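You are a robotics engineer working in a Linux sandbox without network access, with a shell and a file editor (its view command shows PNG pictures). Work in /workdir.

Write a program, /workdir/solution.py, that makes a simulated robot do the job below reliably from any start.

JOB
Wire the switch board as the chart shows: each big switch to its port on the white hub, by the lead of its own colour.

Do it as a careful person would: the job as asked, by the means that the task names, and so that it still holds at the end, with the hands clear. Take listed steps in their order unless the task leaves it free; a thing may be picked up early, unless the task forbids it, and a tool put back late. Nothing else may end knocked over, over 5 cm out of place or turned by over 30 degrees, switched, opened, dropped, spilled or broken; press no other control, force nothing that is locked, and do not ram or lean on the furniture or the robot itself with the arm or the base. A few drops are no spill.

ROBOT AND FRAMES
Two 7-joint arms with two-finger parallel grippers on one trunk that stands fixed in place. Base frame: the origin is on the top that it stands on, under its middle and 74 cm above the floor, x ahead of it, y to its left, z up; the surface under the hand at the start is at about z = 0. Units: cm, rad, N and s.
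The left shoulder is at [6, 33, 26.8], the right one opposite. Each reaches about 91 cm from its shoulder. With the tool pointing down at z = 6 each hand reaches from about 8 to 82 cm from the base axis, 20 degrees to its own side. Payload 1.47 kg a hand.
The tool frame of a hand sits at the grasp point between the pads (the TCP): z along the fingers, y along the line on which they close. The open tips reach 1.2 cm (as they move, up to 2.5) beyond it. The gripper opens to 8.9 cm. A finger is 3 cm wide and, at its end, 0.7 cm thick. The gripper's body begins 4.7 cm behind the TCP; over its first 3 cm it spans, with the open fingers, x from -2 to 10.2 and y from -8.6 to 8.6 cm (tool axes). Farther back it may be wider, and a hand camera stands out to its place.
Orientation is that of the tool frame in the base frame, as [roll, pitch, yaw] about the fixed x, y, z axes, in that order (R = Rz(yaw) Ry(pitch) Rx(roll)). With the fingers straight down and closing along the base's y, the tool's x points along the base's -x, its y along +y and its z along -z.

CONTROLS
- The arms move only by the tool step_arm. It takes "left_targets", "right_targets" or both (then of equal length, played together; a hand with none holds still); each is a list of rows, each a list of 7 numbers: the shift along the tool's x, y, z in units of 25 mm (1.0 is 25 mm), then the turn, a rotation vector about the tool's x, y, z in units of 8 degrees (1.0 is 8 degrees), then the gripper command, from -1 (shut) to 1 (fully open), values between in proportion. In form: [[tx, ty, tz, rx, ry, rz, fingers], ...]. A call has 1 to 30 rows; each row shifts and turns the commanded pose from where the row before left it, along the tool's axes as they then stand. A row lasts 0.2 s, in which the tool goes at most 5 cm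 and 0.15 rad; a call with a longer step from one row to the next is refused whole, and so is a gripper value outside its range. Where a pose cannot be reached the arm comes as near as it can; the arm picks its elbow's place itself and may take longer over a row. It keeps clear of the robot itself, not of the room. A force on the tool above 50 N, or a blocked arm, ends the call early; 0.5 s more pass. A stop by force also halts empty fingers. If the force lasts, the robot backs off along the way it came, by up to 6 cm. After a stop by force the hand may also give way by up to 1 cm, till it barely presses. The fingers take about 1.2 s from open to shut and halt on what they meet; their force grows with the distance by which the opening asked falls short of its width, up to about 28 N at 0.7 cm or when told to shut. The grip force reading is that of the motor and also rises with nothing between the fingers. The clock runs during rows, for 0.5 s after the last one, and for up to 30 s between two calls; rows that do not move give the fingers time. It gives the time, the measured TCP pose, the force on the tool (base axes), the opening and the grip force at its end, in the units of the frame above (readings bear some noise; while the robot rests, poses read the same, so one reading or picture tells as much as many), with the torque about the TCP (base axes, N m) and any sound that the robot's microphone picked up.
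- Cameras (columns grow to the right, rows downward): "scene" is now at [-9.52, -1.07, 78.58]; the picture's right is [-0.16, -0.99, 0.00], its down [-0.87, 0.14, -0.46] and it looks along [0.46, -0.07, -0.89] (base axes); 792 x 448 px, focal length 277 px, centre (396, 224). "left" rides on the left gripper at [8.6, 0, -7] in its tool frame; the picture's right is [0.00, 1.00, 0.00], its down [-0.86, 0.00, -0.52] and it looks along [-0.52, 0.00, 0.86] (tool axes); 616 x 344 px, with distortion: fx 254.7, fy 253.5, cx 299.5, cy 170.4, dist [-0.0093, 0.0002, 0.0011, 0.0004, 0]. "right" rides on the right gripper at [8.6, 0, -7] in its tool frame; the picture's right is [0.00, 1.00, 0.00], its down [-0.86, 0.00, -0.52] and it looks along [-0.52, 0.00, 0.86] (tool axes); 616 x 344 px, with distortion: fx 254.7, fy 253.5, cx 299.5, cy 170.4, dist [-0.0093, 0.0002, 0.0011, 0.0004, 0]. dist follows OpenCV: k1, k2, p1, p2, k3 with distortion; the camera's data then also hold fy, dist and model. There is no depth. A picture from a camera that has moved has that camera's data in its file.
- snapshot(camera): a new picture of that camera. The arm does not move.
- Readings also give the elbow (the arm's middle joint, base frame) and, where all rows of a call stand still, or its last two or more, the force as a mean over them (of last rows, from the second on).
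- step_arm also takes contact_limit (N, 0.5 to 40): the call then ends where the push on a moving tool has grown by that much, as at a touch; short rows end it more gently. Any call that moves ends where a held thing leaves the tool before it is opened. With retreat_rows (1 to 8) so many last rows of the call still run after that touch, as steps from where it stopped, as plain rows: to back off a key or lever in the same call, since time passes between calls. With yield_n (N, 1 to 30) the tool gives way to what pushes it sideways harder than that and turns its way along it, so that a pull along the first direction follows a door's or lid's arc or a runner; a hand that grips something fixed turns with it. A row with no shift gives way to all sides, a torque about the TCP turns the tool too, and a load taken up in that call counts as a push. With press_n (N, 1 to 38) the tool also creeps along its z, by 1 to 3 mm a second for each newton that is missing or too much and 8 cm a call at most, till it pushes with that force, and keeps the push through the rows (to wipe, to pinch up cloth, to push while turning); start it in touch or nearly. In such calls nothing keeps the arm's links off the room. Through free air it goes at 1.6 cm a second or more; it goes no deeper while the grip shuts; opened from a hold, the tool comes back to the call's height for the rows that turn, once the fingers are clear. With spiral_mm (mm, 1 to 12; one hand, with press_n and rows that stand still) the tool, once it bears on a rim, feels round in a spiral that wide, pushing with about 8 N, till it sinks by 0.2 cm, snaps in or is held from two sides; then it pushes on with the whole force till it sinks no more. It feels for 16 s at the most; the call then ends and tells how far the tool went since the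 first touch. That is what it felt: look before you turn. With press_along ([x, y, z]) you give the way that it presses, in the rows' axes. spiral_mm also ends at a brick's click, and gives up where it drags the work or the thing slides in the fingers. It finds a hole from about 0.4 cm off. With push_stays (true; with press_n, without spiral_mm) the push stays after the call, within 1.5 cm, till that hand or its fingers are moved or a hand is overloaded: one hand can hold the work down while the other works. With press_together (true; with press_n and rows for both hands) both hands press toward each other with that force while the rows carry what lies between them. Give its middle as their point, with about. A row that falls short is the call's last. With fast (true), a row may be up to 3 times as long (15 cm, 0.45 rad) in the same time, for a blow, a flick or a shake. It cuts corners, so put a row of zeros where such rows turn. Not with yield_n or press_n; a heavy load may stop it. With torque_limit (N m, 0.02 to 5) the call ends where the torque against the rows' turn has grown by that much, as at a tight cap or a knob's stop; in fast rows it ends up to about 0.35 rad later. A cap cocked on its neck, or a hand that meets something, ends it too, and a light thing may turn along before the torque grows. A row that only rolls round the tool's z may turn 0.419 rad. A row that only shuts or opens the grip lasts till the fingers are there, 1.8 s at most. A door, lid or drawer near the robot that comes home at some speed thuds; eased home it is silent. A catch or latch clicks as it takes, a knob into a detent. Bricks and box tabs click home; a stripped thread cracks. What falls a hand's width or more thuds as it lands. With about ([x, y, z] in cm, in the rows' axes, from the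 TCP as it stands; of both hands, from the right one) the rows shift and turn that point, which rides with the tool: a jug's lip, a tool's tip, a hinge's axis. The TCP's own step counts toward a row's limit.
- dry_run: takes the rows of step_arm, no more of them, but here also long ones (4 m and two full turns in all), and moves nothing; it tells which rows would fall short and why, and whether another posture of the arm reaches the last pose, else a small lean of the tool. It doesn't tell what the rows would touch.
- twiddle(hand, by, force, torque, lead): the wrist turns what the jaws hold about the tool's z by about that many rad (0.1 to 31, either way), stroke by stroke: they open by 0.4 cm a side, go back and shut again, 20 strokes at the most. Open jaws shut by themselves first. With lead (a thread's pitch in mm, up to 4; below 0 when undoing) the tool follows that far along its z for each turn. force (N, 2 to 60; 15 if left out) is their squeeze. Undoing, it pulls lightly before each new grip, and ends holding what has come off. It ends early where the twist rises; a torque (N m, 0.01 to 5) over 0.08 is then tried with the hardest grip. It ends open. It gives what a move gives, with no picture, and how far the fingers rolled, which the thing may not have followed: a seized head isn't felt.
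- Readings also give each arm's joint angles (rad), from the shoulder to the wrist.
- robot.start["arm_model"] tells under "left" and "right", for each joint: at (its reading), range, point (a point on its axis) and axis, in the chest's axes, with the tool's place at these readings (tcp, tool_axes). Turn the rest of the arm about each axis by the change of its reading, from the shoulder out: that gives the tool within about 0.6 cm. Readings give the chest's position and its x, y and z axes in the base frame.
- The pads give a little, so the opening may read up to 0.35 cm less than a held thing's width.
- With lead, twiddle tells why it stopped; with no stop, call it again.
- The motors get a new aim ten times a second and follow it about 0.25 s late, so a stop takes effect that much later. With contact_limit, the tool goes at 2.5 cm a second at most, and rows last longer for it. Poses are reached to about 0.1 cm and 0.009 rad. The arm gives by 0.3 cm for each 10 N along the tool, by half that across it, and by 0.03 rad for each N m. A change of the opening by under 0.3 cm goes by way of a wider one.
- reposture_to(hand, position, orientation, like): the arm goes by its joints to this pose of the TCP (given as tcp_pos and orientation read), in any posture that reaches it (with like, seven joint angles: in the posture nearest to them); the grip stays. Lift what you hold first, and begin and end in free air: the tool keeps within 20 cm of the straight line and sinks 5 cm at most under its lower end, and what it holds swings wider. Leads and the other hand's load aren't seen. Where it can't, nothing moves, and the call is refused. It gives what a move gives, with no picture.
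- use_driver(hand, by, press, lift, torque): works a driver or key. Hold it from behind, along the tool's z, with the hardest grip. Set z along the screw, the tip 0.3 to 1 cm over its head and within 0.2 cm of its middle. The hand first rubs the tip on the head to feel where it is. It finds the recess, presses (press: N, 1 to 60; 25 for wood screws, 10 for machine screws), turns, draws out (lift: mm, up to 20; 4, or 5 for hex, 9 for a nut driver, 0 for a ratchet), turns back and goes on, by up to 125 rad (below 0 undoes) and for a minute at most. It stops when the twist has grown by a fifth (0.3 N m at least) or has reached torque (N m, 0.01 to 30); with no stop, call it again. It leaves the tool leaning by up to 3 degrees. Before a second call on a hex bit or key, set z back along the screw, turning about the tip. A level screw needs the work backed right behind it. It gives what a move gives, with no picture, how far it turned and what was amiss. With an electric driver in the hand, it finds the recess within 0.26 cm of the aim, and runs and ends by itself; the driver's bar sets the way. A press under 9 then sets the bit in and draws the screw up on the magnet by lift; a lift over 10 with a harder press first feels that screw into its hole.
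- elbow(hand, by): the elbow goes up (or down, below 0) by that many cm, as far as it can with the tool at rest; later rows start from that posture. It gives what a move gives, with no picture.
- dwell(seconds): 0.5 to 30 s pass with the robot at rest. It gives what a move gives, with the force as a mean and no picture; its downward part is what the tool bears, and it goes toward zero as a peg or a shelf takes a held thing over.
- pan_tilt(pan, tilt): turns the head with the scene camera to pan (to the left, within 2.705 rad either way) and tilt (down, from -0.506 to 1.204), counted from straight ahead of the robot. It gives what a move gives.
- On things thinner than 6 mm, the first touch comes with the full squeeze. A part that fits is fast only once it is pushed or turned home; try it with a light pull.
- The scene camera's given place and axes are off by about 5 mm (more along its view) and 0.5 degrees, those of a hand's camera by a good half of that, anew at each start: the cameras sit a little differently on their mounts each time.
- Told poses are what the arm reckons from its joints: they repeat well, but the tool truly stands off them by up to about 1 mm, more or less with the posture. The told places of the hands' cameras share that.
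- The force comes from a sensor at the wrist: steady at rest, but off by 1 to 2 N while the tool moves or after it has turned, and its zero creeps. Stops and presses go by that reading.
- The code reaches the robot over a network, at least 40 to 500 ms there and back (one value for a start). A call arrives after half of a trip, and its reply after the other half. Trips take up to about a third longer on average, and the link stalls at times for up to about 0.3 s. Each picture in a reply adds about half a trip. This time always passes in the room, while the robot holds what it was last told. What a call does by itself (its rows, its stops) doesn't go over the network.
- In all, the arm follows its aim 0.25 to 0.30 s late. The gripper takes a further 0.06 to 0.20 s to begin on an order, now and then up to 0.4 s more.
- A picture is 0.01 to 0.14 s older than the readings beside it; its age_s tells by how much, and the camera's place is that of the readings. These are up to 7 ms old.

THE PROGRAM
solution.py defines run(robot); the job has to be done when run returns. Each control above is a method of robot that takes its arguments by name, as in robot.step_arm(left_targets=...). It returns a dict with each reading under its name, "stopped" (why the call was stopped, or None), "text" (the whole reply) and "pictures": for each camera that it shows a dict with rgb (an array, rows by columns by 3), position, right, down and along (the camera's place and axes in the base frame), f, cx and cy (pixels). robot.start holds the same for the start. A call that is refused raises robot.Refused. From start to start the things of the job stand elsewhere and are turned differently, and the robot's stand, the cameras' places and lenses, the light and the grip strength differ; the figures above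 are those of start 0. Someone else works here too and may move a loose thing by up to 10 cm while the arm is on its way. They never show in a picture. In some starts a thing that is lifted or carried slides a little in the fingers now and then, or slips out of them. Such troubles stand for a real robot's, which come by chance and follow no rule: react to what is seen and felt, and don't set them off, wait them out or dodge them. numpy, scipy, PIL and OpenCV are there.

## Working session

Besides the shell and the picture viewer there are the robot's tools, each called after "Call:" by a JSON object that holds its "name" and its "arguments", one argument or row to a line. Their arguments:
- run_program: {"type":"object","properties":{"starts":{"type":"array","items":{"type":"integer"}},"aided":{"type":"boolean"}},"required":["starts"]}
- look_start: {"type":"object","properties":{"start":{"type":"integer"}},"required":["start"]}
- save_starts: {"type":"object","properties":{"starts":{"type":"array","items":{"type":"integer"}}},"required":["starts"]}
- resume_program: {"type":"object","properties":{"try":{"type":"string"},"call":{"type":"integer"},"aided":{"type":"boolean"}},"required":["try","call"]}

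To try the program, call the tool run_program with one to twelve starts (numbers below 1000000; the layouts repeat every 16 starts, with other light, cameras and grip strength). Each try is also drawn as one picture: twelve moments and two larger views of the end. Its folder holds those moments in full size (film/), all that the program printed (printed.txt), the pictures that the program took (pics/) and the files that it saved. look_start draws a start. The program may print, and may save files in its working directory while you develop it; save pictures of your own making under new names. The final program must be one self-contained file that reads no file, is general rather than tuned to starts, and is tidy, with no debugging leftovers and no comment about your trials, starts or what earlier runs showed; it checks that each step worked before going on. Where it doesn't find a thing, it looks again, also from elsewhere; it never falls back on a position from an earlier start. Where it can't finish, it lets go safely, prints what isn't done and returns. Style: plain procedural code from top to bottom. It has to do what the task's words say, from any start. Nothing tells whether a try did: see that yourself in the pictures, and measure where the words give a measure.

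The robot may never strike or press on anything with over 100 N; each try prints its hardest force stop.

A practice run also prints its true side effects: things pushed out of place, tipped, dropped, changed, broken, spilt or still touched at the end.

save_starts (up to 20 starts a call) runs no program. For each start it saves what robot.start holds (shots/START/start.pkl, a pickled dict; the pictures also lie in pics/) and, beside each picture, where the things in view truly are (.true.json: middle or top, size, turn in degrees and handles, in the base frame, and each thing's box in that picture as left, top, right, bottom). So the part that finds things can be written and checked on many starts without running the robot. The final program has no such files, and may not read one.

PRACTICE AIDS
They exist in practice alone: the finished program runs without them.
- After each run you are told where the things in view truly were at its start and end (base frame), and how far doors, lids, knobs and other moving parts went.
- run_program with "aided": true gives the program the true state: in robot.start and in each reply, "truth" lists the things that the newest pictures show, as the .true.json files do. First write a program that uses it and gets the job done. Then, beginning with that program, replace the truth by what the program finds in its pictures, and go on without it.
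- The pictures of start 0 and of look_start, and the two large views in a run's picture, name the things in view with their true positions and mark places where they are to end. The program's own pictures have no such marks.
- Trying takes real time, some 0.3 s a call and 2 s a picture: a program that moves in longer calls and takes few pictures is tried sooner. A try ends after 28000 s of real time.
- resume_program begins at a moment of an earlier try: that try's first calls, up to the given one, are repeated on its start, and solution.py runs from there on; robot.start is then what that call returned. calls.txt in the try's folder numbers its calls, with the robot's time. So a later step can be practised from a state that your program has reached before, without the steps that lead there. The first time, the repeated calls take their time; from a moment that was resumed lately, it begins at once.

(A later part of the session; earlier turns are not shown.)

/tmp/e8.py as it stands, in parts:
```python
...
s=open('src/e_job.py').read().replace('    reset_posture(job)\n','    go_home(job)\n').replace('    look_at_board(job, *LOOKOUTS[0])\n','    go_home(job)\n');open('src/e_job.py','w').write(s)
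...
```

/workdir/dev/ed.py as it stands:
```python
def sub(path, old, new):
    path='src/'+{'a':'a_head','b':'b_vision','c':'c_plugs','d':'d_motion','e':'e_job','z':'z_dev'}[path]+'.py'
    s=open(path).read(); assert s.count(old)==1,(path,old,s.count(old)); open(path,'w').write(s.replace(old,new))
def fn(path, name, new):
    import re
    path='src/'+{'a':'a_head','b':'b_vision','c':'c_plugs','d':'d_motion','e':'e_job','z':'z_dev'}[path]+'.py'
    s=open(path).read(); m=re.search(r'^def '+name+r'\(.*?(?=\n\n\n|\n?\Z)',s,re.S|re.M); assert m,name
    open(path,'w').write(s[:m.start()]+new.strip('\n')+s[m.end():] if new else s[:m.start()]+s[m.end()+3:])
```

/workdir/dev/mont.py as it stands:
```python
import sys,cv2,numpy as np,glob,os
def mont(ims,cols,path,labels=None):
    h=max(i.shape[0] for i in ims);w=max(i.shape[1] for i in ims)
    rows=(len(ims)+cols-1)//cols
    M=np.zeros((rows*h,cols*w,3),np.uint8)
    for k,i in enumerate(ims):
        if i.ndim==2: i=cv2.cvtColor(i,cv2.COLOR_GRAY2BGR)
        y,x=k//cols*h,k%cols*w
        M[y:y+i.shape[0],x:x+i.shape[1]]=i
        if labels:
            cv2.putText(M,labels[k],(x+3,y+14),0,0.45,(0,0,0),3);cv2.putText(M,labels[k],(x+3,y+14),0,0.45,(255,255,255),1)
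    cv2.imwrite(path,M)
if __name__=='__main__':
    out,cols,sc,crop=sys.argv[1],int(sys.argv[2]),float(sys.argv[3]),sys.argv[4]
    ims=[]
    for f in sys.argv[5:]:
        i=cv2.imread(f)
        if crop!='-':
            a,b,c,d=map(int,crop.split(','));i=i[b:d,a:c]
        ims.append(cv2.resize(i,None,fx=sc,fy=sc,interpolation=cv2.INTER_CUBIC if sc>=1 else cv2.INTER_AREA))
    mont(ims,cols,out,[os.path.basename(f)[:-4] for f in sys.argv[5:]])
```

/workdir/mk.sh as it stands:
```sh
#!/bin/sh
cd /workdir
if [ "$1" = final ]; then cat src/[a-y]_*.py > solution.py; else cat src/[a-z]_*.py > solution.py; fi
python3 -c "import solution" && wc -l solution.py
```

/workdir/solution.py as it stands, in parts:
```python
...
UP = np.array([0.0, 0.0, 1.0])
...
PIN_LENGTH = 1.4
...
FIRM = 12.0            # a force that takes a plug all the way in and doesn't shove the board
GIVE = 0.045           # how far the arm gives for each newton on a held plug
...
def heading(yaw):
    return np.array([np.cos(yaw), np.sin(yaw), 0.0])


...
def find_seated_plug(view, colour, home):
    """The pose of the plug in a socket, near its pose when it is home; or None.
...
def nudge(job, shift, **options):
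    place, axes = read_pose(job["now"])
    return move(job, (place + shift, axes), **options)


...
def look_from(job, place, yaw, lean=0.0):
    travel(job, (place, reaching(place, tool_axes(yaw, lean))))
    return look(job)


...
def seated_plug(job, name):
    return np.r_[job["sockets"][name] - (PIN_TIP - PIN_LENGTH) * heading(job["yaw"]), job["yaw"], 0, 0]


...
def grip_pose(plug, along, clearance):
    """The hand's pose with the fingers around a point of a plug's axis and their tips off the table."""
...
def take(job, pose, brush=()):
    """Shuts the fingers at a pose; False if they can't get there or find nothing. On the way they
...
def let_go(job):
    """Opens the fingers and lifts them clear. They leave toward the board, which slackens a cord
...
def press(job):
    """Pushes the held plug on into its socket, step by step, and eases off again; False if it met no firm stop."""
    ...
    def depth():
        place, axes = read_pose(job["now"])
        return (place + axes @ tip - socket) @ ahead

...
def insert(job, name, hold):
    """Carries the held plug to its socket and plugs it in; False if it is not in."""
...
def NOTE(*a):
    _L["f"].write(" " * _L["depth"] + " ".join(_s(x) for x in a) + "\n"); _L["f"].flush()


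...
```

```bash
cd /workdir && cat dev/why.py dev/vw.py; grep -n TESTPULL runs/043_start141/log.txt; awk '/> check_socket/{p=1} p' runs/043_start141/log.txt | grep -E "^ *(< (choose_plug|inspect_plug|plan_grip|take|check_hold|insert)|> pull_cord|look .* choose)" | sed -e 's/R\[[^]]*\]//; s/(<.*//; s/  */ /g' | cut -c1-80 | awk '/look/{l=$2; next} /choose_plug/{printf "\n%s",l} {printf "%s", $0}' | sed 's/< //g; s/_plug//g'
```

```text
import sys,re
run=int(sys.argv[1]);al='-a' in sys.argv
for s in [a for a in sys.argv[2:] if a!='-a']:
    T=open(f'runs/{run:03d}_start{s}/log.txt').read()
    for m in re.finditer(r'^> plug_in(.*?)^< plug_in (\w+)',T,re.S|re.M):
        B=m.group(1);L=B.split('\n');n=re.search(r'#(\d+)',B).group(1)
        ev=[];ctx=[]
        for l in L[1:]:
            t=l.strip()
            if t.startswith('>'): ctx.append(t.split()[1])
            if t.startswith('<'):
                f=ctx.pop()
                if f=='inspect_plug': ev.append('insp '+re.sub(r'\s+',' ',t[15:].split(',')[0].strip('( ')))
                if f=='plan_grip': ev.append('al'+t.split()[2].strip('(,'))
                if f=='open_sides': ev.append('d'+re.sub(r'\s+',' ',t[13:].strip()).replace(' 0. ]',']').replace(' 0.]',']'))
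                if f in('take','push_home') and 'False' in t: ev.append(f+'!')
                if f=='pull_cord': ev.append('PULL')
            if t.startswith('held'): ev.append('h'+'/'.join(t.split()[1:4]))
            if t.startswith('#') and ('stopped' in t or 'heard' in t) and 'push_home' not in ctx: ev.append(t.split()[0]+' '+(ctx[-1] if ctx else '')+' STOP '+t.split('}')[-1].split('):')[-1][:24].replace('the force on the tool c',''))
            if 'contact_limit:15' in t or 'contact_limit:17' in t: ev.append('REGRIP')
            if 'spiral_mm' in t: ev.append('spiral')
            if 'passed its limit' in t or 'pop' in t: ev.append('!!'+t.split()[0])
        if m.group(2)=='False' or al or any('STOP' in e or 'REGRIP' in e or '!!' in e for e in ev): print(s,'#'+n,L[0].split()[0],'>',L[0].split()[-1],m.group(2)[0],'|',' '.join(ev))
exec(open('dev/ld.py').read())
ims=[];lb=[]
for spec in sys.argv[2:]:
    run,s,ns=spec.split(':');V=load(int(run),int(s))
    for n in ns.split(','):
        v=full(min(V,key=lambda v:abs(v['n']-int(n))));im=bgr(v)
        for nm,ar,r in v.get('res',[]):
            if nm=='choose_plug' and r: draw_plug(im,v,r[1])
            if nm=='inspect_plug' and r: draw_plug(im,v,r[0])
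        im=im[::-1,::-1]
        if sys.argv[1]=='c': im=cv2.resize(im[40:280,196:436],None,fx=1.6,fy=1.6,interpolation=cv2.INTER_CUBIC)
        ims.append(np.ascontiguousarray(im));lb.append(f"{s}:{v['n']} {v['tag']}")
mont(ims,min(len(ims),5 if sys.argv[1]=='c' else 3),'v/a.png',lb)
119:  TESTPULL 0.70 [42.09 -1.97  3.3 ]
229:  TESTPULL 0.90 [42.07 11.6   3.31]
400:  TESTPULL 1.20 [42.09  1.05  3.29]
465:  TESTPULL 0.70 [42.06 25.59  3.29]
579:  TESTPULL 0.90 [ 42.11 -15.95   3.29]
709:  TESTPULL 1.10 [42.07 18.61  3.3 ]
 take True  take True 
494choose (red, [41.41 0.41 0.6 0.31 0. 0. ], 1)  inspect ([39.56 0.21 3.1 0.32 0.07 -0.12],  plan_grip None  > pull_cord red [41.41 0.41 0.6 0.31 0. 0. ] take True 
521choose (red, [38.3 -2.15 0.6 -0.26 0. 0. ], 1)  inspect ([38.07 -2.16 1.16 -0.22 -0.34 0.13],  plan_grip (-3.00, ([35.31 -1.54 4.14], ))  take True 
539choose (red, [38.61 -1.36 0.6 -0.31 0. 0. ], 1)  inspect ([38.45 -1.59 0.98 -0.11 -0.23 -0.08],  plan_grip None  > pull_cord red [38.61 -1.36 0.6 -0.31 0. 0. ] take False 
561choose (red, [38.62 -1.34 0.6 -0.31 0. 0. ], 1)  inspect ([38.47 -1.6 1.02 -0.11 -0.23 -0.08],  plan_grip (-3.00, ([35.57 -1.29 3.68], ))  take True 
579choose (red, [38.7 -1.67 0.6 0.06 0. 0. ], 1)  inspect ([38.5 -1.51 0.96 -0.13 -0.23 -0.04],  plan_grip (-3.00, ([35.6 -1.13 3.61], ))  take True 
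602choose (red, [38.55 -1.26 0.6 0.11 0. 0. ], 1)  inspect ([38.44 -1.19 0.78 -0. -0.1 -0.06],  plan_grip None  > pull_cord red [38.55 -1.26 0.6 0.11 0. 0. ] take False 
624choose (red, [38.54 -1.23 0.6 0. 0. 0. ], 1)  inspect ([38.46 -1.18 0.79 -0.01 -0.1 0.04],  plan_grip (-3.00, ([35.47 -1.16 3.05], ))  take False 
641choose (red, [39.24 -2.95 0.6 -0.22 0. 0. ], 1)  inspect ([39.41 -2.89 0.98 -0.24 -0.16 0.11],  plan_grip None  > pull_cord red [39.24 -2.95 0.6 -0.22 0. 0. ] take True 
665choose (red, [38.9 -2.11 0.6 -0.26 0. 0. ], 1)  inspect ([38.84 -2.11 0.95 -0.22 -0.17 0.03],  plan_grip None  > pull_cord red [38.9 -2.11 0.6 -0.26 0. 0. ] take False 
689choose (red, [38.69 -1.91 0.6 -0.2 0. 0. ], 1)  inspect ([38.52 -1.93 0.93 -0.16 -0.17 -0.08],  plan_grip (-3.00, ([35.6 -1.46 3.41], ))  take True 
708choose (red, [38.48 -1.82 0.6 -0.1 0. 0. ], 1)  inspect ([39.1 -1.86 0.89 -0.11 -0.11 -0.07],  plan_grip (-4.00, ([35.15 -1.44 3.3 ], ))  take True 
729choose (red, [38.17 -1.84 0.6 0.01 0. 0. ], 1)  inspect ([38.15 -1.83 0.84 0.01 -0.11 0.04],  plan_grip None  > pull_cord red [38.17 -1.84 0.6 0.01 0. 0. ] take True 
754choose (red, [38.3 -1.66 0.6 -0.17 0. 0. ], 1)  inspect ([38.14 -1.79 0.84 -0.07 -0.14 -0.01],  plan_grip (-3.00, ([35.17 -1.58 3.23], ))  take True 
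778choose (red, [37.08 -2.71 0.6 -0.07 0. 0. ], 1)  inspect ([36.95 -2.62 0.6 -0.12 0. 0. ],  plan_grip (-2.00, ([34.96 -2.38 2.9 ], ))  take True 
797choose (red, [37.06 -2.71 0.6 -0.1 0. 0. ], 1)  inspect ([37. -2.69 0.75 -0.15 -0.03 0.05],  plan_grip None  > pull_cord red [37.06 -2.71 0.6 -0.1 0. 0. ] take False 
819choose (red, [37.04 -2.62 0.6 -0.09 0. 0. ], 1)  inspect ([37.03 -2.58 0.78 -0.14 -0.04 0.09],  plan_grip (-2.00, ([35.05 -2.3 2.9 ], ))  take True 
839choose (red, [36.78 -3.16 0.6 -0.18 0. 0. ], 1)  inspect ([36.84 -3.14 0.8 -0.18 -0.05 0.1 ],  plan_grip (-2.00, ([34.88 -2.77 2.9 ], ))  take False 
859choose (red, [38.76 -4.27 0.6 -0.09 0. 0. ], 1)  inspect ([38.58 -4.09 1.18 -0.18 -0.36 0.18],  plan_grip None  > pull_cord red [38.76 -4.27 0.6 -0.09 0. 0. ] take True 
889choose (red, [38.36 -3.33 0.6 -0.66 0. 0. ], 1)  inspect ([38.01 -3.56 1.1 -0.37 -0.35 -0.06],  plan_grip (-4.00, ([34.51 -2.18 4.43], ))  take True 
```

```bash
cd /workdir && python dev/why.py 43 141 | tail -19 | cut -c1-220; grep "look " runs/043_start141/log.txt | awk '$2>490 && $2<600 {printf "%s:%s ", $2, substr($3,1,4)}'; python dev/vw.py f 43:141:500,507,527,533,545,552,567,585,608,615,647,654
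```

```text
141 #495 red > 1 F | insp [39.56 0.21 3.1 0.32 0.07 -0.12] alNone #515 pull_cord STOP   PULL
141 #522 red > 1 F | insp [38.07 -2.16 1.16 -0.22 -0.34 0.13] al-3.00 d([-6.51 -1.62], [-6.51 -1.62]) #533  STOP  
141 #540 red > 1 F | insp [38.45 -1.59 0.98 -0.11 -0.23 -0.08] alNone #554 take STOP   take! PULL
141 #562 red > 1 F | insp [38.47 -1.6 1.02 -0.11 -0.23 -0.08] al-3.00 d([-0.23 2.54], [-6.23 -1.84]) #573  STOP  the held thing left the
141 #580 red > 1 F | insp [38.5 -1.51 0.96 -0.13 -0.23 -0.04] al-3.00 d([-6.34 -2.2], [-6.34 -2.2]) #596  STOP  
141 #603 red > 1 F | insp [38.44 -1.19 0.78 -0. -0.1 -0.06] alNone #617 take STOP   take! PULL
141 #625 red > 1 F | insp [38.46 -1.18 0.79 -0.01 -0.1 0.04] al-3.00 d([-6.01 -1.47], [-6.01 -1.47]) #635 take STOP   take!
141 #642 red > 1 F | insp [39.41 -2.89 0.98 -0.24 -0.16 0.11] alNone #655 take STOP   #659 pull_cord STOP   PULL
141 #666 red > 1 F | insp [38.84 -2.11 0.95 -0.22 -0.17 0.03] alNone #680 take STOP   take! PULL
141 #690 red > 1 F | insp [38.52 -1.93 0.93 -0.16 -0.17 -0.08] al-3.00 d([-6.32 -1.52], [-6.32 -1.52]) #702  STOP  
141 #709 red > 1 F | insp [39.1 -1.86 0.89 -0.11 -0.11 -0.07] al-4.00 d([-6.23 -1.84], [-6.23 -1.84]) #723  STOP  
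141 #730 red > 1 F | insp [38.15 -1.83 0.84 0.01 -0.11 0.04] alNone #744 take STOP   #748 pull_cord STOP   PULL
141 #755 red > 1 F | insp [38.14 -1.79 0.84 -0.07 -0.14 -0.01] al-3.00 d([-6.09 -1.09], [-6.09 -1.09]) #770  STOP  
141 #779 red > 1 F | insp [36.95 -2.62 0.6 -0.12 0. 0. ] al-2.00 d([-6.08 -0.25], [-6.08 -0.25]) #791  STOP  
141 #798 red > 1 F | insp [37. -2.69 0.75 -0.15 -0.03 0.05] alNone #812 take STOP   take! PULL
141 #820 red > 1 F | insp [37.03 -2.58 0.78 -0.14 -0.04 0.09] al-2.00 d([-2.33 -2.2], [-2.82 -2.13]) #833  STOP  
141 #840 red > 1 F | insp [36.84 -3.14 0.8 -0.18 -0.05 0.1 ] al-2.00 d([-0.83 3.72], [-1.42 3.32]) #851 take STOP   take!
141 #860 red > 1 F | insp [38.58 -4.09 1.18 -0.18 -0.36 0.18] alNone #879 pull_cord STOP   PULL
141 #890 red > 1 F | insp [38.01 -3.56 1.1 -0.37 -0.35 -0.06] al-4.00 d([-6.5 -0.13], [-6.5 -0.13]) #906  STOP  
494:choo 496:insp 498:insp 500:insp 502:pull 504:pull 506:pull 521:choo 523:insp 525:insp 527:insp 539:choo 541:insp 543:insp 545:insp 547:pull 549:pull 551:pull 561:choo 563:insp 565:insp 567:insp 579:choo 581:insp 583:insp 585:insp 
```

View /workdir/v/a.png

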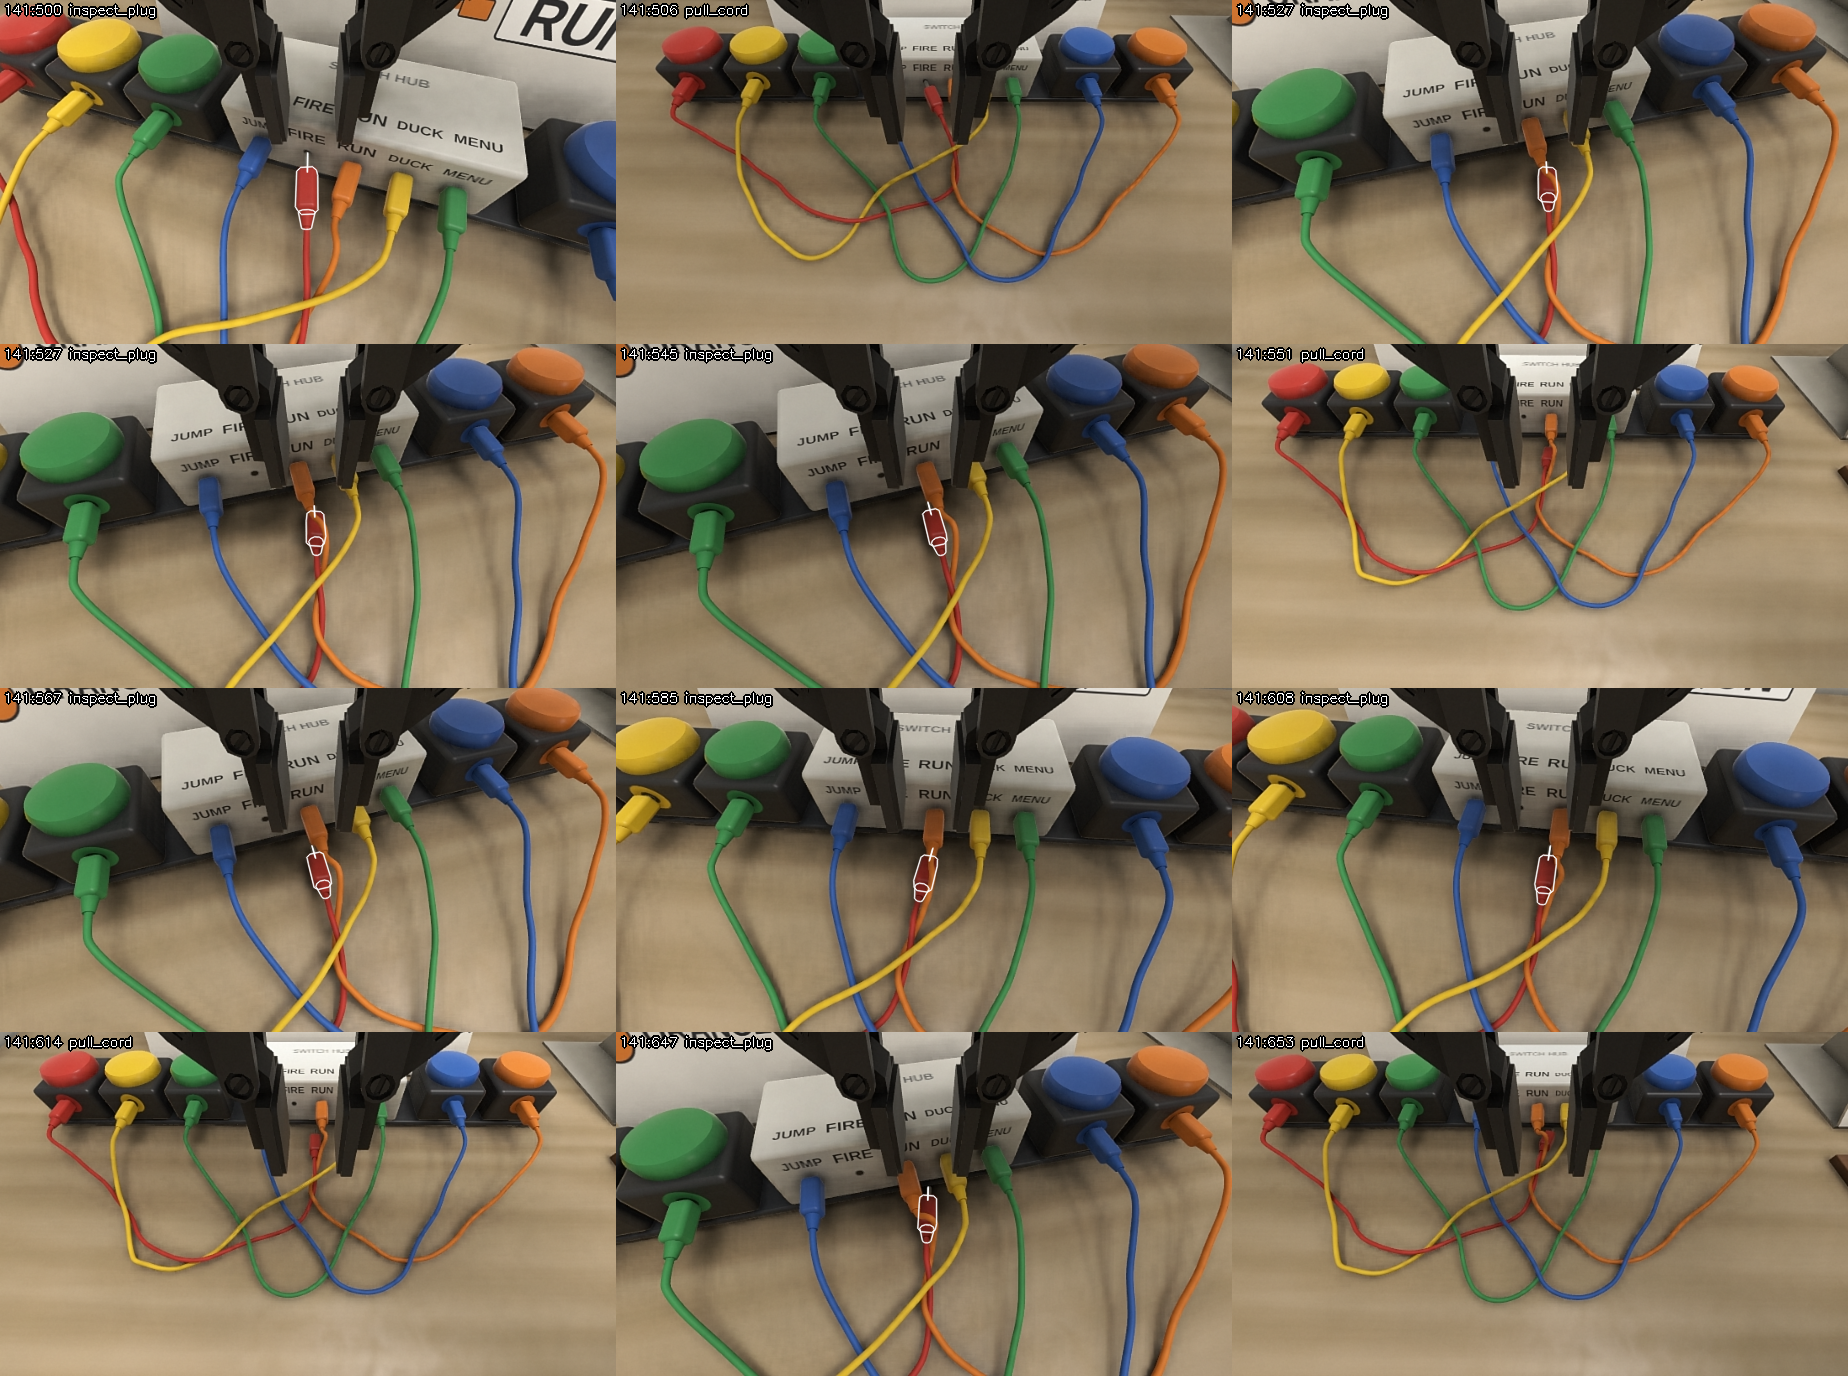

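```bash
cd /workdir && cat dev/ld.py; awk '/> check_socket/{p=1} p' runs/043_start141/log.txt | awk '/> pull_cord/{q=1} /> take/{if(q)r=1} r; /< pull_cord/{q=0;r=0}' | sed -e 's/ j \[[^]]*\]//; s/ t [0-9.]*//; s/(right hand).*//; s/  */ /g' | grep -v "< " | cut -c1-130
```

```text
import glob,pickle,json,sys,time
DBG={}
sys.path.insert(0,'dev')
from mont import mont
for f in sorted(glob.glob('src/[a-y]_*.py')): exec(compile(open(f).read(),f,'exec'))
np.set_printoptions(precision=3,suppress=True,linewidth=200)
def old_view(p,table=None):
    v=make_view(p);h=p['cam'];r=p['reading']
    v['tool']=(np.array(r[h+'_tcp_pos']),Rotation.from_euler('xyz',r[h+'_orientation']).as_matrix());v['gap']=r[h+'_finger_gap']
    v['told']=(v['at'],v['axes']);v['truth']=p.get('truth')
    return v if table is None else add_colours(v,table)
def bgr(v): return np.ascontiguousarray(np.clip(v['rgb'],0,255).astype(np.uint8)[...,::-1])
PAL={'red':(0,0,255),'orange':(0,140,255),'yellow':(0,255,255),'green':(0,200,0),'blue':(255,80,0)}
def cm(v): return sum(v[c][...,None]*np.array(PAL[c],np.float32) for c in PAL)
def draw_plug(im,v,plug,sc=1,col=(255,255,255),off=(0,0)):
    A=plug_axes(plug)
    for part in (BODY_CORNERS,SLEEVE_CORNERS,np.array([[1.2,0,0],[2.6,0,0],[2.6,0,.01]])):
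        h=cv2.convexHull(((project(v,plug[:3]+part@A.T)-off+0.5)*sc-0.5).astype(np.float32))
        cv2.polylines(im,[(h*16).astype(np.int32)],True,col,1,cv2.LINE_AA,4)
def crop_plug(v,plug,half=45,sc=3,draw=True):
    c=project(v,plug[:3]).round().astype(int);im=cv2.copyMakeBorder(bgr(v),400,400,400,400,0)
    c=np.clip(c,-300,[900,640])
    im=cv2.resize(im[c[1]+400-half:c[1]+400+half,c[0]+400-half:c[0]+400+half],None,fx=sc,fy=sc,interpolation=cv2.INTER_CUBIC)
    if draw: draw_plug(im,v,plug,sc,off=c-half)
    return im
def terr(T,colour,plug):
    L=[t for t in T or [] if t['name']==colour+' plug']
    if not L: return np.full(4,99.)
    t=min(L,key=lambda t:np.linalg.norm(t['centre']-plug[:3]))
    d=plug[:3]+0.1*heading(plug[3])-t['centre']
    return np.array([d@heading(plug[3]),d@leftward(plug[3]),d[2],(np.degrees(plug[3])-t['yaw'])%180-90])
def load(run,s):
    d=f'runs/{run:03d}_start{s}';V=pickle.load(open(d+'/views.pkl','rb'));F=sorted(glob.glob(d+'/pics/*_right.png'),key=lambda f:int(f.split('/')[-1].split('_')[0]))[-len(V):]
    for v,f in zip(V,F): v['file']=f
    if len(V)!=len(F): print('pics',len(F),'views',len(V))
    return V
def full(v):
    if 'rgb' not in v:
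        v['rgb']=cv2.imread(v['file'])[...,::-1].astype(np.float32);add_colours(v,v['job']['table'])
    return v
def NOTE(*a): pass
def TERR(*a): pass
 > take ([28.2 9.99 2.52], R[-1.92 0. 0. ])
 #507 [28.24 10.06 9.48] R[-1.92 -0.01 -0. ] F [ 0.6 0.7 -0.2] gap 2.31 {}
 #508 [28.27 10.09 9.52] R[-1.91 -0.01 -0. ] F [ 0.6 0.1 -0.2] gap 2.31 {hand:right, position:(28.24, 10.06, 9.48), orientation:(-
 #509 [28.13 10.04 2.53] R[-1.92 0. -0. ] F [0.2 0.6 0.9] gap 2.29 {contact_limit:4.86}
 #510 [28.22 9.89 2.54] R[-1.92 0. -0. ] F [0.3 0.4 0.7] gap 2.31 {}
 #511 [28.21 10.02 2.55] R[-1.92 0. -0. ] F [-0.2 0.2 0.7] gap 2.29 {}
 #512 [28.22 10.01 2.54] R[-1.92 0. -0. ] F [0.2 0.3 0.2] gap 1.09 {}
 #513 [28.22 10.01 2.53] R[-1.92 0. -0. ] F [0.1 0.1 0.3] gap 0.23 {}
 #514 [28.2 10.01 2.74] R[-1.92 0. -0. ] F [-0.1 0.1 -0.1] gap 0.23 {}
 #515 [24.97 12.93 6.34] R[-1.93 0. 0. ] F [ 3.6 0.6 -0.5] gap 0.23 {contact_limit:5.33} stopped in row 27 
 > take ([28.29 2.38 2.52], R[-1.19 0. 0. ])
 #552 [28.27 2.48 9.46] R[-1.19 -0. -0. ] F [-0.2 0.3 -0.2] gap 2.24 {}
 #553 [28.28 2.47 9.45] R[-1.19 -0. -0. ] F [-0.1 0.3 -0.3] gap 2.24 {hand:right, position:(28.27, 2.48, 9.46), orientation:(-3.14
 #554 [28.26 2.5 2.85] R[-1.2 0. 0. ] F [ 0.5 -0.3 2.9] gap 2.24 {contact_limit:5.06} stopped in row 20 
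 > take ([28.03 2.54 2.52], R[-1.2 0. 0. ])
 #615 [28.12 2.5 9.51] R[-1.21 -0. 0. ] F [0.4 0.1 0.1] gap 2.29 {}
 #616 [28.13 2.44 9.5 ] R[-1.21 -0. -0. ] F [ 0. 0.1 -0.3] gap 2.29 {hand:right, position:(28.12, 2.50, 9.51), orientation:(3.14, 
 #617 [28.17 2.68 2.89] R[-1.2 0. 0. ] F [ 0. -0.5 2.8] gap 2.29 {contact_limit:5.18} stopped in row 20 
 > take ([27.2 11.6 2.52], R[-1.94 0. 0. ])
 #654 [27.25 11.6 9.47] R[-1.95 -0. 0. ] F [ 0.8 0. -0.1] gap 2.29 {}
 #655 [27.26 11.63 2.53] R[-1.93 -0. -0. ] F [ 0. -0.3 0.6] gap 2.29 {contact_limit:4.69} stopped in row 20 
 #656 [27.25 11.63 2.53] R[-1.93 -0. -0. ] F [-0.2 0.1 0. ] gap 1.17 {}
 #657 [27.25 11.63 2.53] R[-1.93 -0. -0. ] F [ 0.2 -0.1 -0.1] gap 0.23 {}
 #658 [27.24 11.61 2.84] R[-1.93 -0. -0. ] F [-0.1 -0.3 0.1] gap 0.23 {}
 #659 [25.78 14.45 6.31] R[-1.94 -0. 0.01] F [ 2.3 -0.7 -0.3] gap 0.23 {contact_limit:5.17} stopped in row 23 
 > take ([29.29 3.03 2.52], R[-1.15 0. 0. ])
 #678 [29.25 2.98 9.45] R[-1.15 -0.01 -0.01] F [-0.4 0.1 0. ] gap 2.24 {}
 #679 [29.25 3. 9.52] R[-1.15 -0.01 -0.01] F [-0.7 -0.1 0.6] gap 2.24 {hand:right, position:(29.25, 2.98, 9.45), orientation:(-3.1
 #680 [29.33 3.07 2.8 ] R[-1.15 0. -0. ] F [ 0.3 -0.7 2.1] gap 2.24 {contact_limit:4.57} stopped in row 21 
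 #681 [29.29 2.95 2.82] R[-1.15 0. -0. ] F [0.1 0.1 0.6] gap 1.17 {}
 #682 [29.29 2.95 2.81] R[-1.15 0.01 -0. ] F [-0.1 0. 0.3] gap 0.00 {}
 > take ([25.66 8.24 2.52], R[-1.28 0. 0. ])
 #742 [25.69 8.23 9.45] R[-1.28 0. -0.01] F [ 0.6 0.5 -0.1] gap 2.24 {}
 #743 [25.65 8.23 9.46] R[-1.27 0. -0.01] F [ 0.5 0.2 -0.3] gap 2.24 {hand:right, position:(25.69, 8.23, 9.45), orientation:(-3.14
 #744 [25.67 8.2 2.55] R[-1.28 -0. 0. ] F [-0.2 0.1 0.8] gap 2.24 {contact_limit:4.88} stopped in row 20 
 #745 [25.67 8.19 2.55] R[-1.28 -0. 0. ] F [-0.2 -0.2 0.4] gap 1.17 {}
 #746 [25.68 8.2 2.55] R[-1.28 -0. 0. ] F [ 0. -0.2 0.3] gap 0.39 {}
 #747 [25.67 8.17 2.82] R[-1.28 -0. 0. ] F [-0.2 -0.1 0.2] gap 0.39 {}
 #748 [25.54 9.5 6.21] R[-1.28 -0.01 0. ] F [ 2.8 -2.7 -0.5] gap 0.39 {contact_limit:5.20} stopped in row 17 
 > take ([27.22 1.84 2.52], R[-1.24 0. 0. ])
 #810 [27.25 1.9 9.48] R[-1.24 0. -0.01] F [ 0.8 0.3 -0.1] gap 2.31 {}
 #811 [27.2 1.85 9.48] R[-1.24 0. -0.01] F [ 0. 0.1 -0.3] gap 2.31 {hand:right, position:(27.25, 1.90, 9.48), orientation:(-3.13, 
 #812 [27.22 1.96 2.89] R[-1.24 -0. 0. ] F [-0.1 -0.5 2.3] gap 2.31 {contact_limit:5.18} stopped in row 20 
 > take ([27.03 7.42 2.52], R[-1.26 0. 0. ])
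 #872 [27.01 7.36 9.42] R[-1.26 -0.01 -0.01] F [0.3 0.2 0.2] gap 2.31 {}
 #873 [26.97 7.32 9.4 ] R[-1.26 -0.01 -0.01] F [0.6 0.1 0. ] gap 2.31 {hand:right, position:(27.01, 7.36, 9.42), orientation:(-3.1
 #874 [27.07 7.55 2.64] R[-1.26 -0. -0. ] F [ 0. 0. -0.1] gap 2.31 {contact_limit:4.89}
 #875 [27.09 7.4 2.53] R[-1.26 -0. -0. ] F [0. 0.2 0.2] gap 2.31 {}
 #876 [27.08 7.4 2.53] R[-1.26 -0. -0. ] F [-0.2 0.4 0.2] gap 1.12 {}
 #877 [27.09 7.4 2.52] R[-1.26 -0. -0. ] F [-0.1 0.2 0. ] gap 0.36 {}
 #878 [27.06 7.41 2.81] R[-1.26 -0. -0. ] F [-0.3 0.2 0. ] gap 0.36 {}
 #879 [26.13 9.72 6.29] R[-1.26 0. 0.01] F [ 2.4 -2.6 -0.6] gap 0.39 {contact_limit:5.14} stopped in row 21 
```

```bash
cd /workdir && cat > dev/pr.py <<'E'
import sys,glob,re
for f in sorted(glob.glob(f'runs/{int(sys.argv[1]):03d}_start*/log.txt')):
    print(f[5:-8])
    for m in re.finditer(r'> %s(.*?)< %s (\w+)'%(sys.argv[2],sys.argv[2]),open(f).read(),re.S):
        o=[]
        for l in m.group(1).split('\n'):
            k=re.search(r'#\d+ t [\d.]+ \[\s*([-\d.]+).*?F \[\s*([-\d.]+).*gap ([-\d.]+)',l)
            if k and float(k.group(3))<2: o.append('%.2f/%.0f%s'%(float(k.group(1))%10,float(k.group(2)),'S'*('snap' in l)+'!'*('stopped' in l)))
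            if 'look' in l and o: o.append('|')
            if '< take False' in l: o.append('take!')
        if o: print('  ',m.group(2)[0],*o)
E
python dev/pr.py 43 push_home | head -22
cat > /tmp/e.py <<'E'
import sys; sys.path.insert(0,'dev')
from ed import sub,fn
sub('a','''FIRM = 12.0            # a force that takes a plug all the way in and doesn't shove the board''','''FIRM = 10.5            # a force that a plug that has snapped in resists only when it is all the way home''')
fn('e','resistance','')
fn('e','press','''
def push(job, remaining, force):
    """Pushes the held plug the remaining way into its socket, up to a force, and eases off again.

    The hand springs back from a stop and may draw the plug out a little, so it presses once more."""
    ahead = heading(job["yaw"])

    def resistance():
        return -np.dot(job["now"]["right_wrist_force"], ahead)

    nudge(job, (remaining + 0.7) * ahead, step=0.12, contact_limit=force)
    for _ in range(4):
        if resistance() < FIRM:
            nudge(job, GIVE * (FIRM + 3 - resistance()) * ahead, step=0.2)
    nudge(job, -GIVE * resistance() * ahead, step=0.2)
''')
sub('e','''    a harder push would shove the board. The hand springs back from a stop and may draw the plug
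    out a little, so each stroke is followed by a press."""''','''    a harder push would shove the board."""''')
sub('e','''    stroke = PIN_LENGTH + 0.7 - depth()
''','''    remaining = PIN_LENGTH - depth()
''')
sub('e','''        nudge(job, stroke * ahead, step=0.12, contact_limit=force)
        press(job)
''','''        push(job, remaining, force)
''')
fn('e','check_socket','''
def check_socket(job, name):
    """Whether a socket's plug is seen to sit home in it. One that stands out, or never snapped, is pushed in."""
    home, ahead, pushed = seated_plug(job, name), heading(job["yaw"]), name in job["seated"]
    for force, tolerance in ((14, 0.15), (15, 0.15), (17, 0.2), (17, 0.3)):
        view = look_from(job, home[:3] + 5 * ahead + 8 * UP, job["yaw"])
        plug = find_seated_plug(view, job["wiring"][name], home)
        if plug is None:
            break
        remaining = (home[:3] - plug[:3]) @ ahead
        if pushed and remaining < tolerance:
            return True
        if take(job, grip_pose(plug, -0.9, 0)):
            push(job, remaining, force)
            pushed = True
        let_go(job)
    return False
''')
sub('z','push_home press insert','push_home insert')
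E
python /tmp/e.py && ./mk.sh && cat >> solution.py <<'E'


_ph = push_home
_PULLS = [0, 0.7, 0.9, 0, 0.95, 0.7, 0, 0.9, 0.8, 0.95]


def push_home(job, socket, tip):
    r = _ph(job, socket, tip)
    if r and _PULLS:
        d = _PULLS.pop(0)
        if d: NOTE("TESTPULL", d, socket); nudge(job, -d * heading(job["yaw"]), step=0.1)
    return r
E
```

```text
043_start103
   T 2.95/-0! 4.15/1S! 4.21/-1! 4.21/-12 4.19/-0
   T 3.58/0! 4.11/0S! 4.11/-9 4.11/-13 4.10/-3
   T 2.91/0! 3.91/0! 4.08/-12S 4.07/-4
   T 3.41/1! 3.75/3! 3.75/-6 3.80/-8S 3.95/-9 3.95/-10 3.95/-12 3.94/-5
   T 3.38/1! 3.70/3! 3.73/-7 3.94/-8S 4.00/-9 4.01/-12 4.00/-4
   T 2.99/1! 4.08/0S! 4.21/-1! 4.22/-10 4.23/-12 4.22/-3
   T 2.92/-1! 3.76/-2! 4.19/-10S 4.20/-13 4.19/-4
   T 3.07/0! 4.15/1S! 4.26/-0! 4.27/-11 4.27/-13 4.26/-3
   T 3.59/2! 3.75/0! 3.78/-11 3.76/-3 3.75/-0 3.65/-0 3.65/-0 4.06/-1S! 4.06/-10 4.06/-11 4.05/-2
   T 3.41/-2! 4.00/-9S 4.00/-11 3.99/-5
043_start128
   T 3.65/-1! 4.53/-1! 5.00/-2S! 5.01/-13 4.99/3
   T 4.33/0! 4.85/-2S! 4.87/-10 4.87/-12 4.86/-3
   T 4.33/-0! 4.84/-1S! 4.85/-8 4.85/-12 4.84/-3
   T 4.43/-0! 4.74/4! 4.91/-8S 4.97/-12 4.96/-1
   T 3.74/0! 4.58/1! 4.94/0S! 4.94/-9 4.95/-11 4.94/-4
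   T 3.43/-0! 4.63/-0S! 4.65/-1! 4.66/-9 4.66/-11 4.65/-4
   T 4.33/-1! 4.89/-11S 4.87/-2
   T 3.72/0! 4.61/-1! 4.99/-1S! 4.99/-12 4.98/-1
   T 4.29/0! 4.80/-12S 4.78/-2
   T 4.29/1! 4.60/3! 4.61/-7 4.77/-8S 4.81/-11 4.81/-11 4.80/-3
1329 solution.py
```

Call:
{"name": "run_program", "arguments": {
  "starts": [128,103],
  "aided": true
}}

```text
start 128: the program ran to its end; ended at 966 s after 470 calls; force stops 0; side effects: none; picture: runs/044_start128/film.png
truly, at the start (base frame, cm): yellow lead middle [24.0, 17.6, 0.3]; yellow plug middle [34.1, 25.5, 0.6], turned 121.0 degrees; yellow plug middle [35.3, 20.1, 0.6], turned 119.0 degrees; red lead middle [24.5, 10.4, 0.4]; red plug middle [37.2, 12.7, 0.6], turned 93.0 degrees; red plug middle [35.6, 8.0, 0.6], turned 95.0 degrees; orange lead middle [28.7, 3.3, 0.3]; orange plug middle [40.5, 2.0, 0.6], turned 70.0 degrees; orange plug middle [39.5, -3.2, 0.6], turned 68.0 degrees; green lead middle [27.2, -13.6, 0.4]; green plug middle [38.8, -10.2, 0.6], turned 97.0 degrees; green plug middle [39.4, -15.5, 0.6], turned 91.0 degrees; blue lead middle [29.2, -20.0, 0.3]; blue plug middle [41.4, -19.5, 0.6], turned 82.0 degrees; blue plug middle [40.4, -24.9, 0.6], turned 79.0 degrees; switch board middle [50.8, -0.1, 3.1], turned -89.0 degrees
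truly, at the end (base frame, cm): yellow lead middle [37.2, 6.4, 2.6]; yellow plug middle [45.5, 17.4, 3.3], turned 90.0 degrees; yellow plug middle [45.7, -6.1, 3.3], turned 90.0 degrees; red lead middle [38.4, 9.1, 2.2]; red plug middle [45.4, 24.3, 3.3], turned 92.0 degrees; red plug middle [45.7, -0.1, 3.3], turned 91.0 degrees; orange lead middle [37.6, -9.8, 1.6]; orange plug middle [45.7, -3.1, 3.3], turned 90.0 degrees; orange plug middle [45.9, -24.6, 3.3], turned 90.0 degrees; green lead middle [35.9, -1.6, 1.6]; green plug middle [45.6, 10.4, 3.3], turned 91.0 degrees; green plug middle [45.7, -9.1, 3.3], turned 90.0 degrees; blue lead middle [34.9, -7.3, 1.5]; blue plug middle [45.6, 2.9, 3.3], turned 90.0 degrees; blue plug middle [45.8, -17.1, 3.3], turned 90.0 degrees; switch board middle [50.8, -0.1, 3.1], turned -89.0 degrees
OOrGGRRBBYY t 965.7 cpu 45

start 103: the program ran to its end; ended at 813 s after 433 calls; force stops 0; side effects: none; picture: runs/044_start103/film.png
truly, at the start (base frame, cm): yellow lead middle [27.5, 29.8, 0.3]; yellow plug middle [39.5, 32.7, 0.6], turned 90.0 degrees; yellow plug middle [39.5, 27.2, 0.6], turned 90.0 degrees; red lead middle [22.9, 17.4, 0.3]; red plug middle [35.2, 16.6, 0.6], turned 74.0 degrees; red plug middle [33.7, 11.4, 0.6], turned 74.0 degrees; orange lead middle [29.0, 7.4, 0.3]; orange plug middle [41.3, 8.0, 0.6], turned 80.0 degrees; orange plug middle [40.3, 2.6, 0.6], turned 80.0 degrees; green lead middle [25.0, -4.8, 0.3]; green plug middle [36.8, -1.3, 0.6], turned 94.0 degrees; green plug middle [37.2, -6.8, 0.6], turned 94.0 degrees; blue lead middle [24.1, -15.2, 0.3]; blue plug middle [36.3, -14.4, 0.6], turned 81.0 degrees; blue plug middle [35.5, -19.8, 0.6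], turned 81.0 degrees; switch board middle [50.1, 8.5, 3.1], turned -90.0 degrees
truly, at the end (base frame, cm): yellow lead middle [35.1, 15.2, 1.8]; yellow plug middle [44.9, 26.0, 3.3], turned 90.0 degrees; yellow plug middle [45.0, 2.5, 3.3], turned 90.0 degrees; red lead middle [35.7, 19.1, 1.4]; red plug middle [44.9, 33.0, 3.3], turned 90.0 degrees; red plug middle [44.9, 8.5, 3.3], turned 90.0 degrees; orange lead middle [35.1, -2.8, 1.5]; orange plug middle [44.9, 5.5, 3.3], turned 90.0 degrees; orange plug middle [45.1, -16.0, 3.3], turned 90.0 degrees; green lead middle [35.9, 5.4, 2.3]; green plug middle [44.8, 19.0, 3.3], turned 91.0 degrees; green plug middle [45.0, -0.5, 3.3], turned 91.0 degrees; blue lead middle [34.2, 1.5, 1.6]; blue plug middle [45.0, 11.5, 3.3], turned 90.0 degrees; blue plug middle [45.1, -8.5, 3.3], turned 90.0 degrees; switch board middle [50.1, 8.5, 3.1], turned -90.0 degrees
OORRGGBBYyY t 812.8 cpu 43
```

```bash
cd /workdir && python dev/pr.py 44 check_socket; python dev/pr.py 44 push_home
```

```text
044_start103
   T 3.73/-1 3.68/-1 3.92/-0! 3.94/-12 3.93/-3 |
   T 3.21/-0 3.21/-0 3.46/0! 3.49/-13 3.48/-2 | 3.64/0 3.64/0 4.11/-0! 4.11/-13 4.10/-0 |
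044_start128
   T 3.88/-0 3.88/0 4.61/-9 4.62/-12 4.61/-3 |
   T 4.30/-0 4.30/0 4.62/-9 4.63/-13 4.62/-4 |
   T 4.25/-0 4.25/-1 4.57/-12 4.56/-3 |
   T 4.47/-0 4.47/0 4.74/-12 4.72/-3 |
   T 4.36/-0 4.36/-3 4.69/-1! 4.69/-11 4.68/-3 |
   T 4.13/0 4.13/0 4.37/1! 4.39/-13 4.39/-0 | 4.36/0 4.36/0 4.85/-0! 4.85/-13 4.83/-0 |
044_start103
   T 3.67/2! 4.04/5S! 4.18/-10 4.21/-14 4.19/0
   T 3.61/1! 4.10/-12S 4.09/-4
   T 3.61/-1! 4.13/-1S! 4.14/-10 4.15/-12 4.14/-3
   T 3.50/-0! 3.98/-8S 3.99/-12 3.98/-4
   T 3.54/1! 3.68/0! 3.70/-10 3.97/-8S 4.12/-9 4.13/-14 4.11/-2
   T 3.67/0! 4.19/-11S 4.18/-3
   T 2.94/-0! 4.07/0S! 4.16/-1! 4.16/-10 4.14/-2
   T 3.06/0! 4.26/-0S! 4.26/-1! 4.28/-12 4.27/-2
   T 3.62/0! 4.07/6S! 4.17/-10 4.17/-14 4.16/-2
   T 3.46/0! 3.88/5S! 3.98/-8 4.01/-10 4.01/-13 4.00/-5
044_start128
   T 3.70/-1! 4.58/-1! 5.05/-1S! 5.08/-15 5.05/2
   T 3.62/0! 4.35/-0! 4.84/-1S! 4.86/-12 4.85/-2
   T 4.28/-0! 4.79/-10S 4.78/-4
   T 4.39/-1! 4.92/-1S! 4.92/-12 4.90/-0
   T 4.14/0! 4.37/3! 4.53/-8S 4.64/-10 4.64/-13 4.63/-3
   T 4.17/-0! 4.75/-1S! 4.75/-10 4.75/-12 4.74/-4
   T 4.35/0! 4.88/-11S 4.86/-3
   T 4.46/1! 4.96/-0S! 4.97/-14 4.95/-0
   T 3.75/0! 4.75/-0S! 4.92/-0! 4.93/-12 4.91/-3
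   T 4.22/0! 4.67/1S! 4.69/-14 4.67/1
```

```bash
cd /workdir && ./mk.sh final && grep -n "NOTE\|DBG\|TERR\|truth\|_PULLS\|open(" solution.py; awk 'length>120' solution.py | wc -l; diff solution_036.py solution.py | grep -c '^[<>]'; python -m pyflakes solution.py 2>&1 | head; cp solution.py solution_045.py
```

```text
1241 solution.py
712:def out_of_the_open(job, points):
961:    unchanged = 3 * np.maximum(3.5 - lengths, 0) + 2 * out_of_the_open(job, plug[:3] + shifts)
1023:    cost += out_of_the_open(job, ends) + out_of_the_open(job, place + shifts)
0
77
python3.13: No module named pyflakes
```

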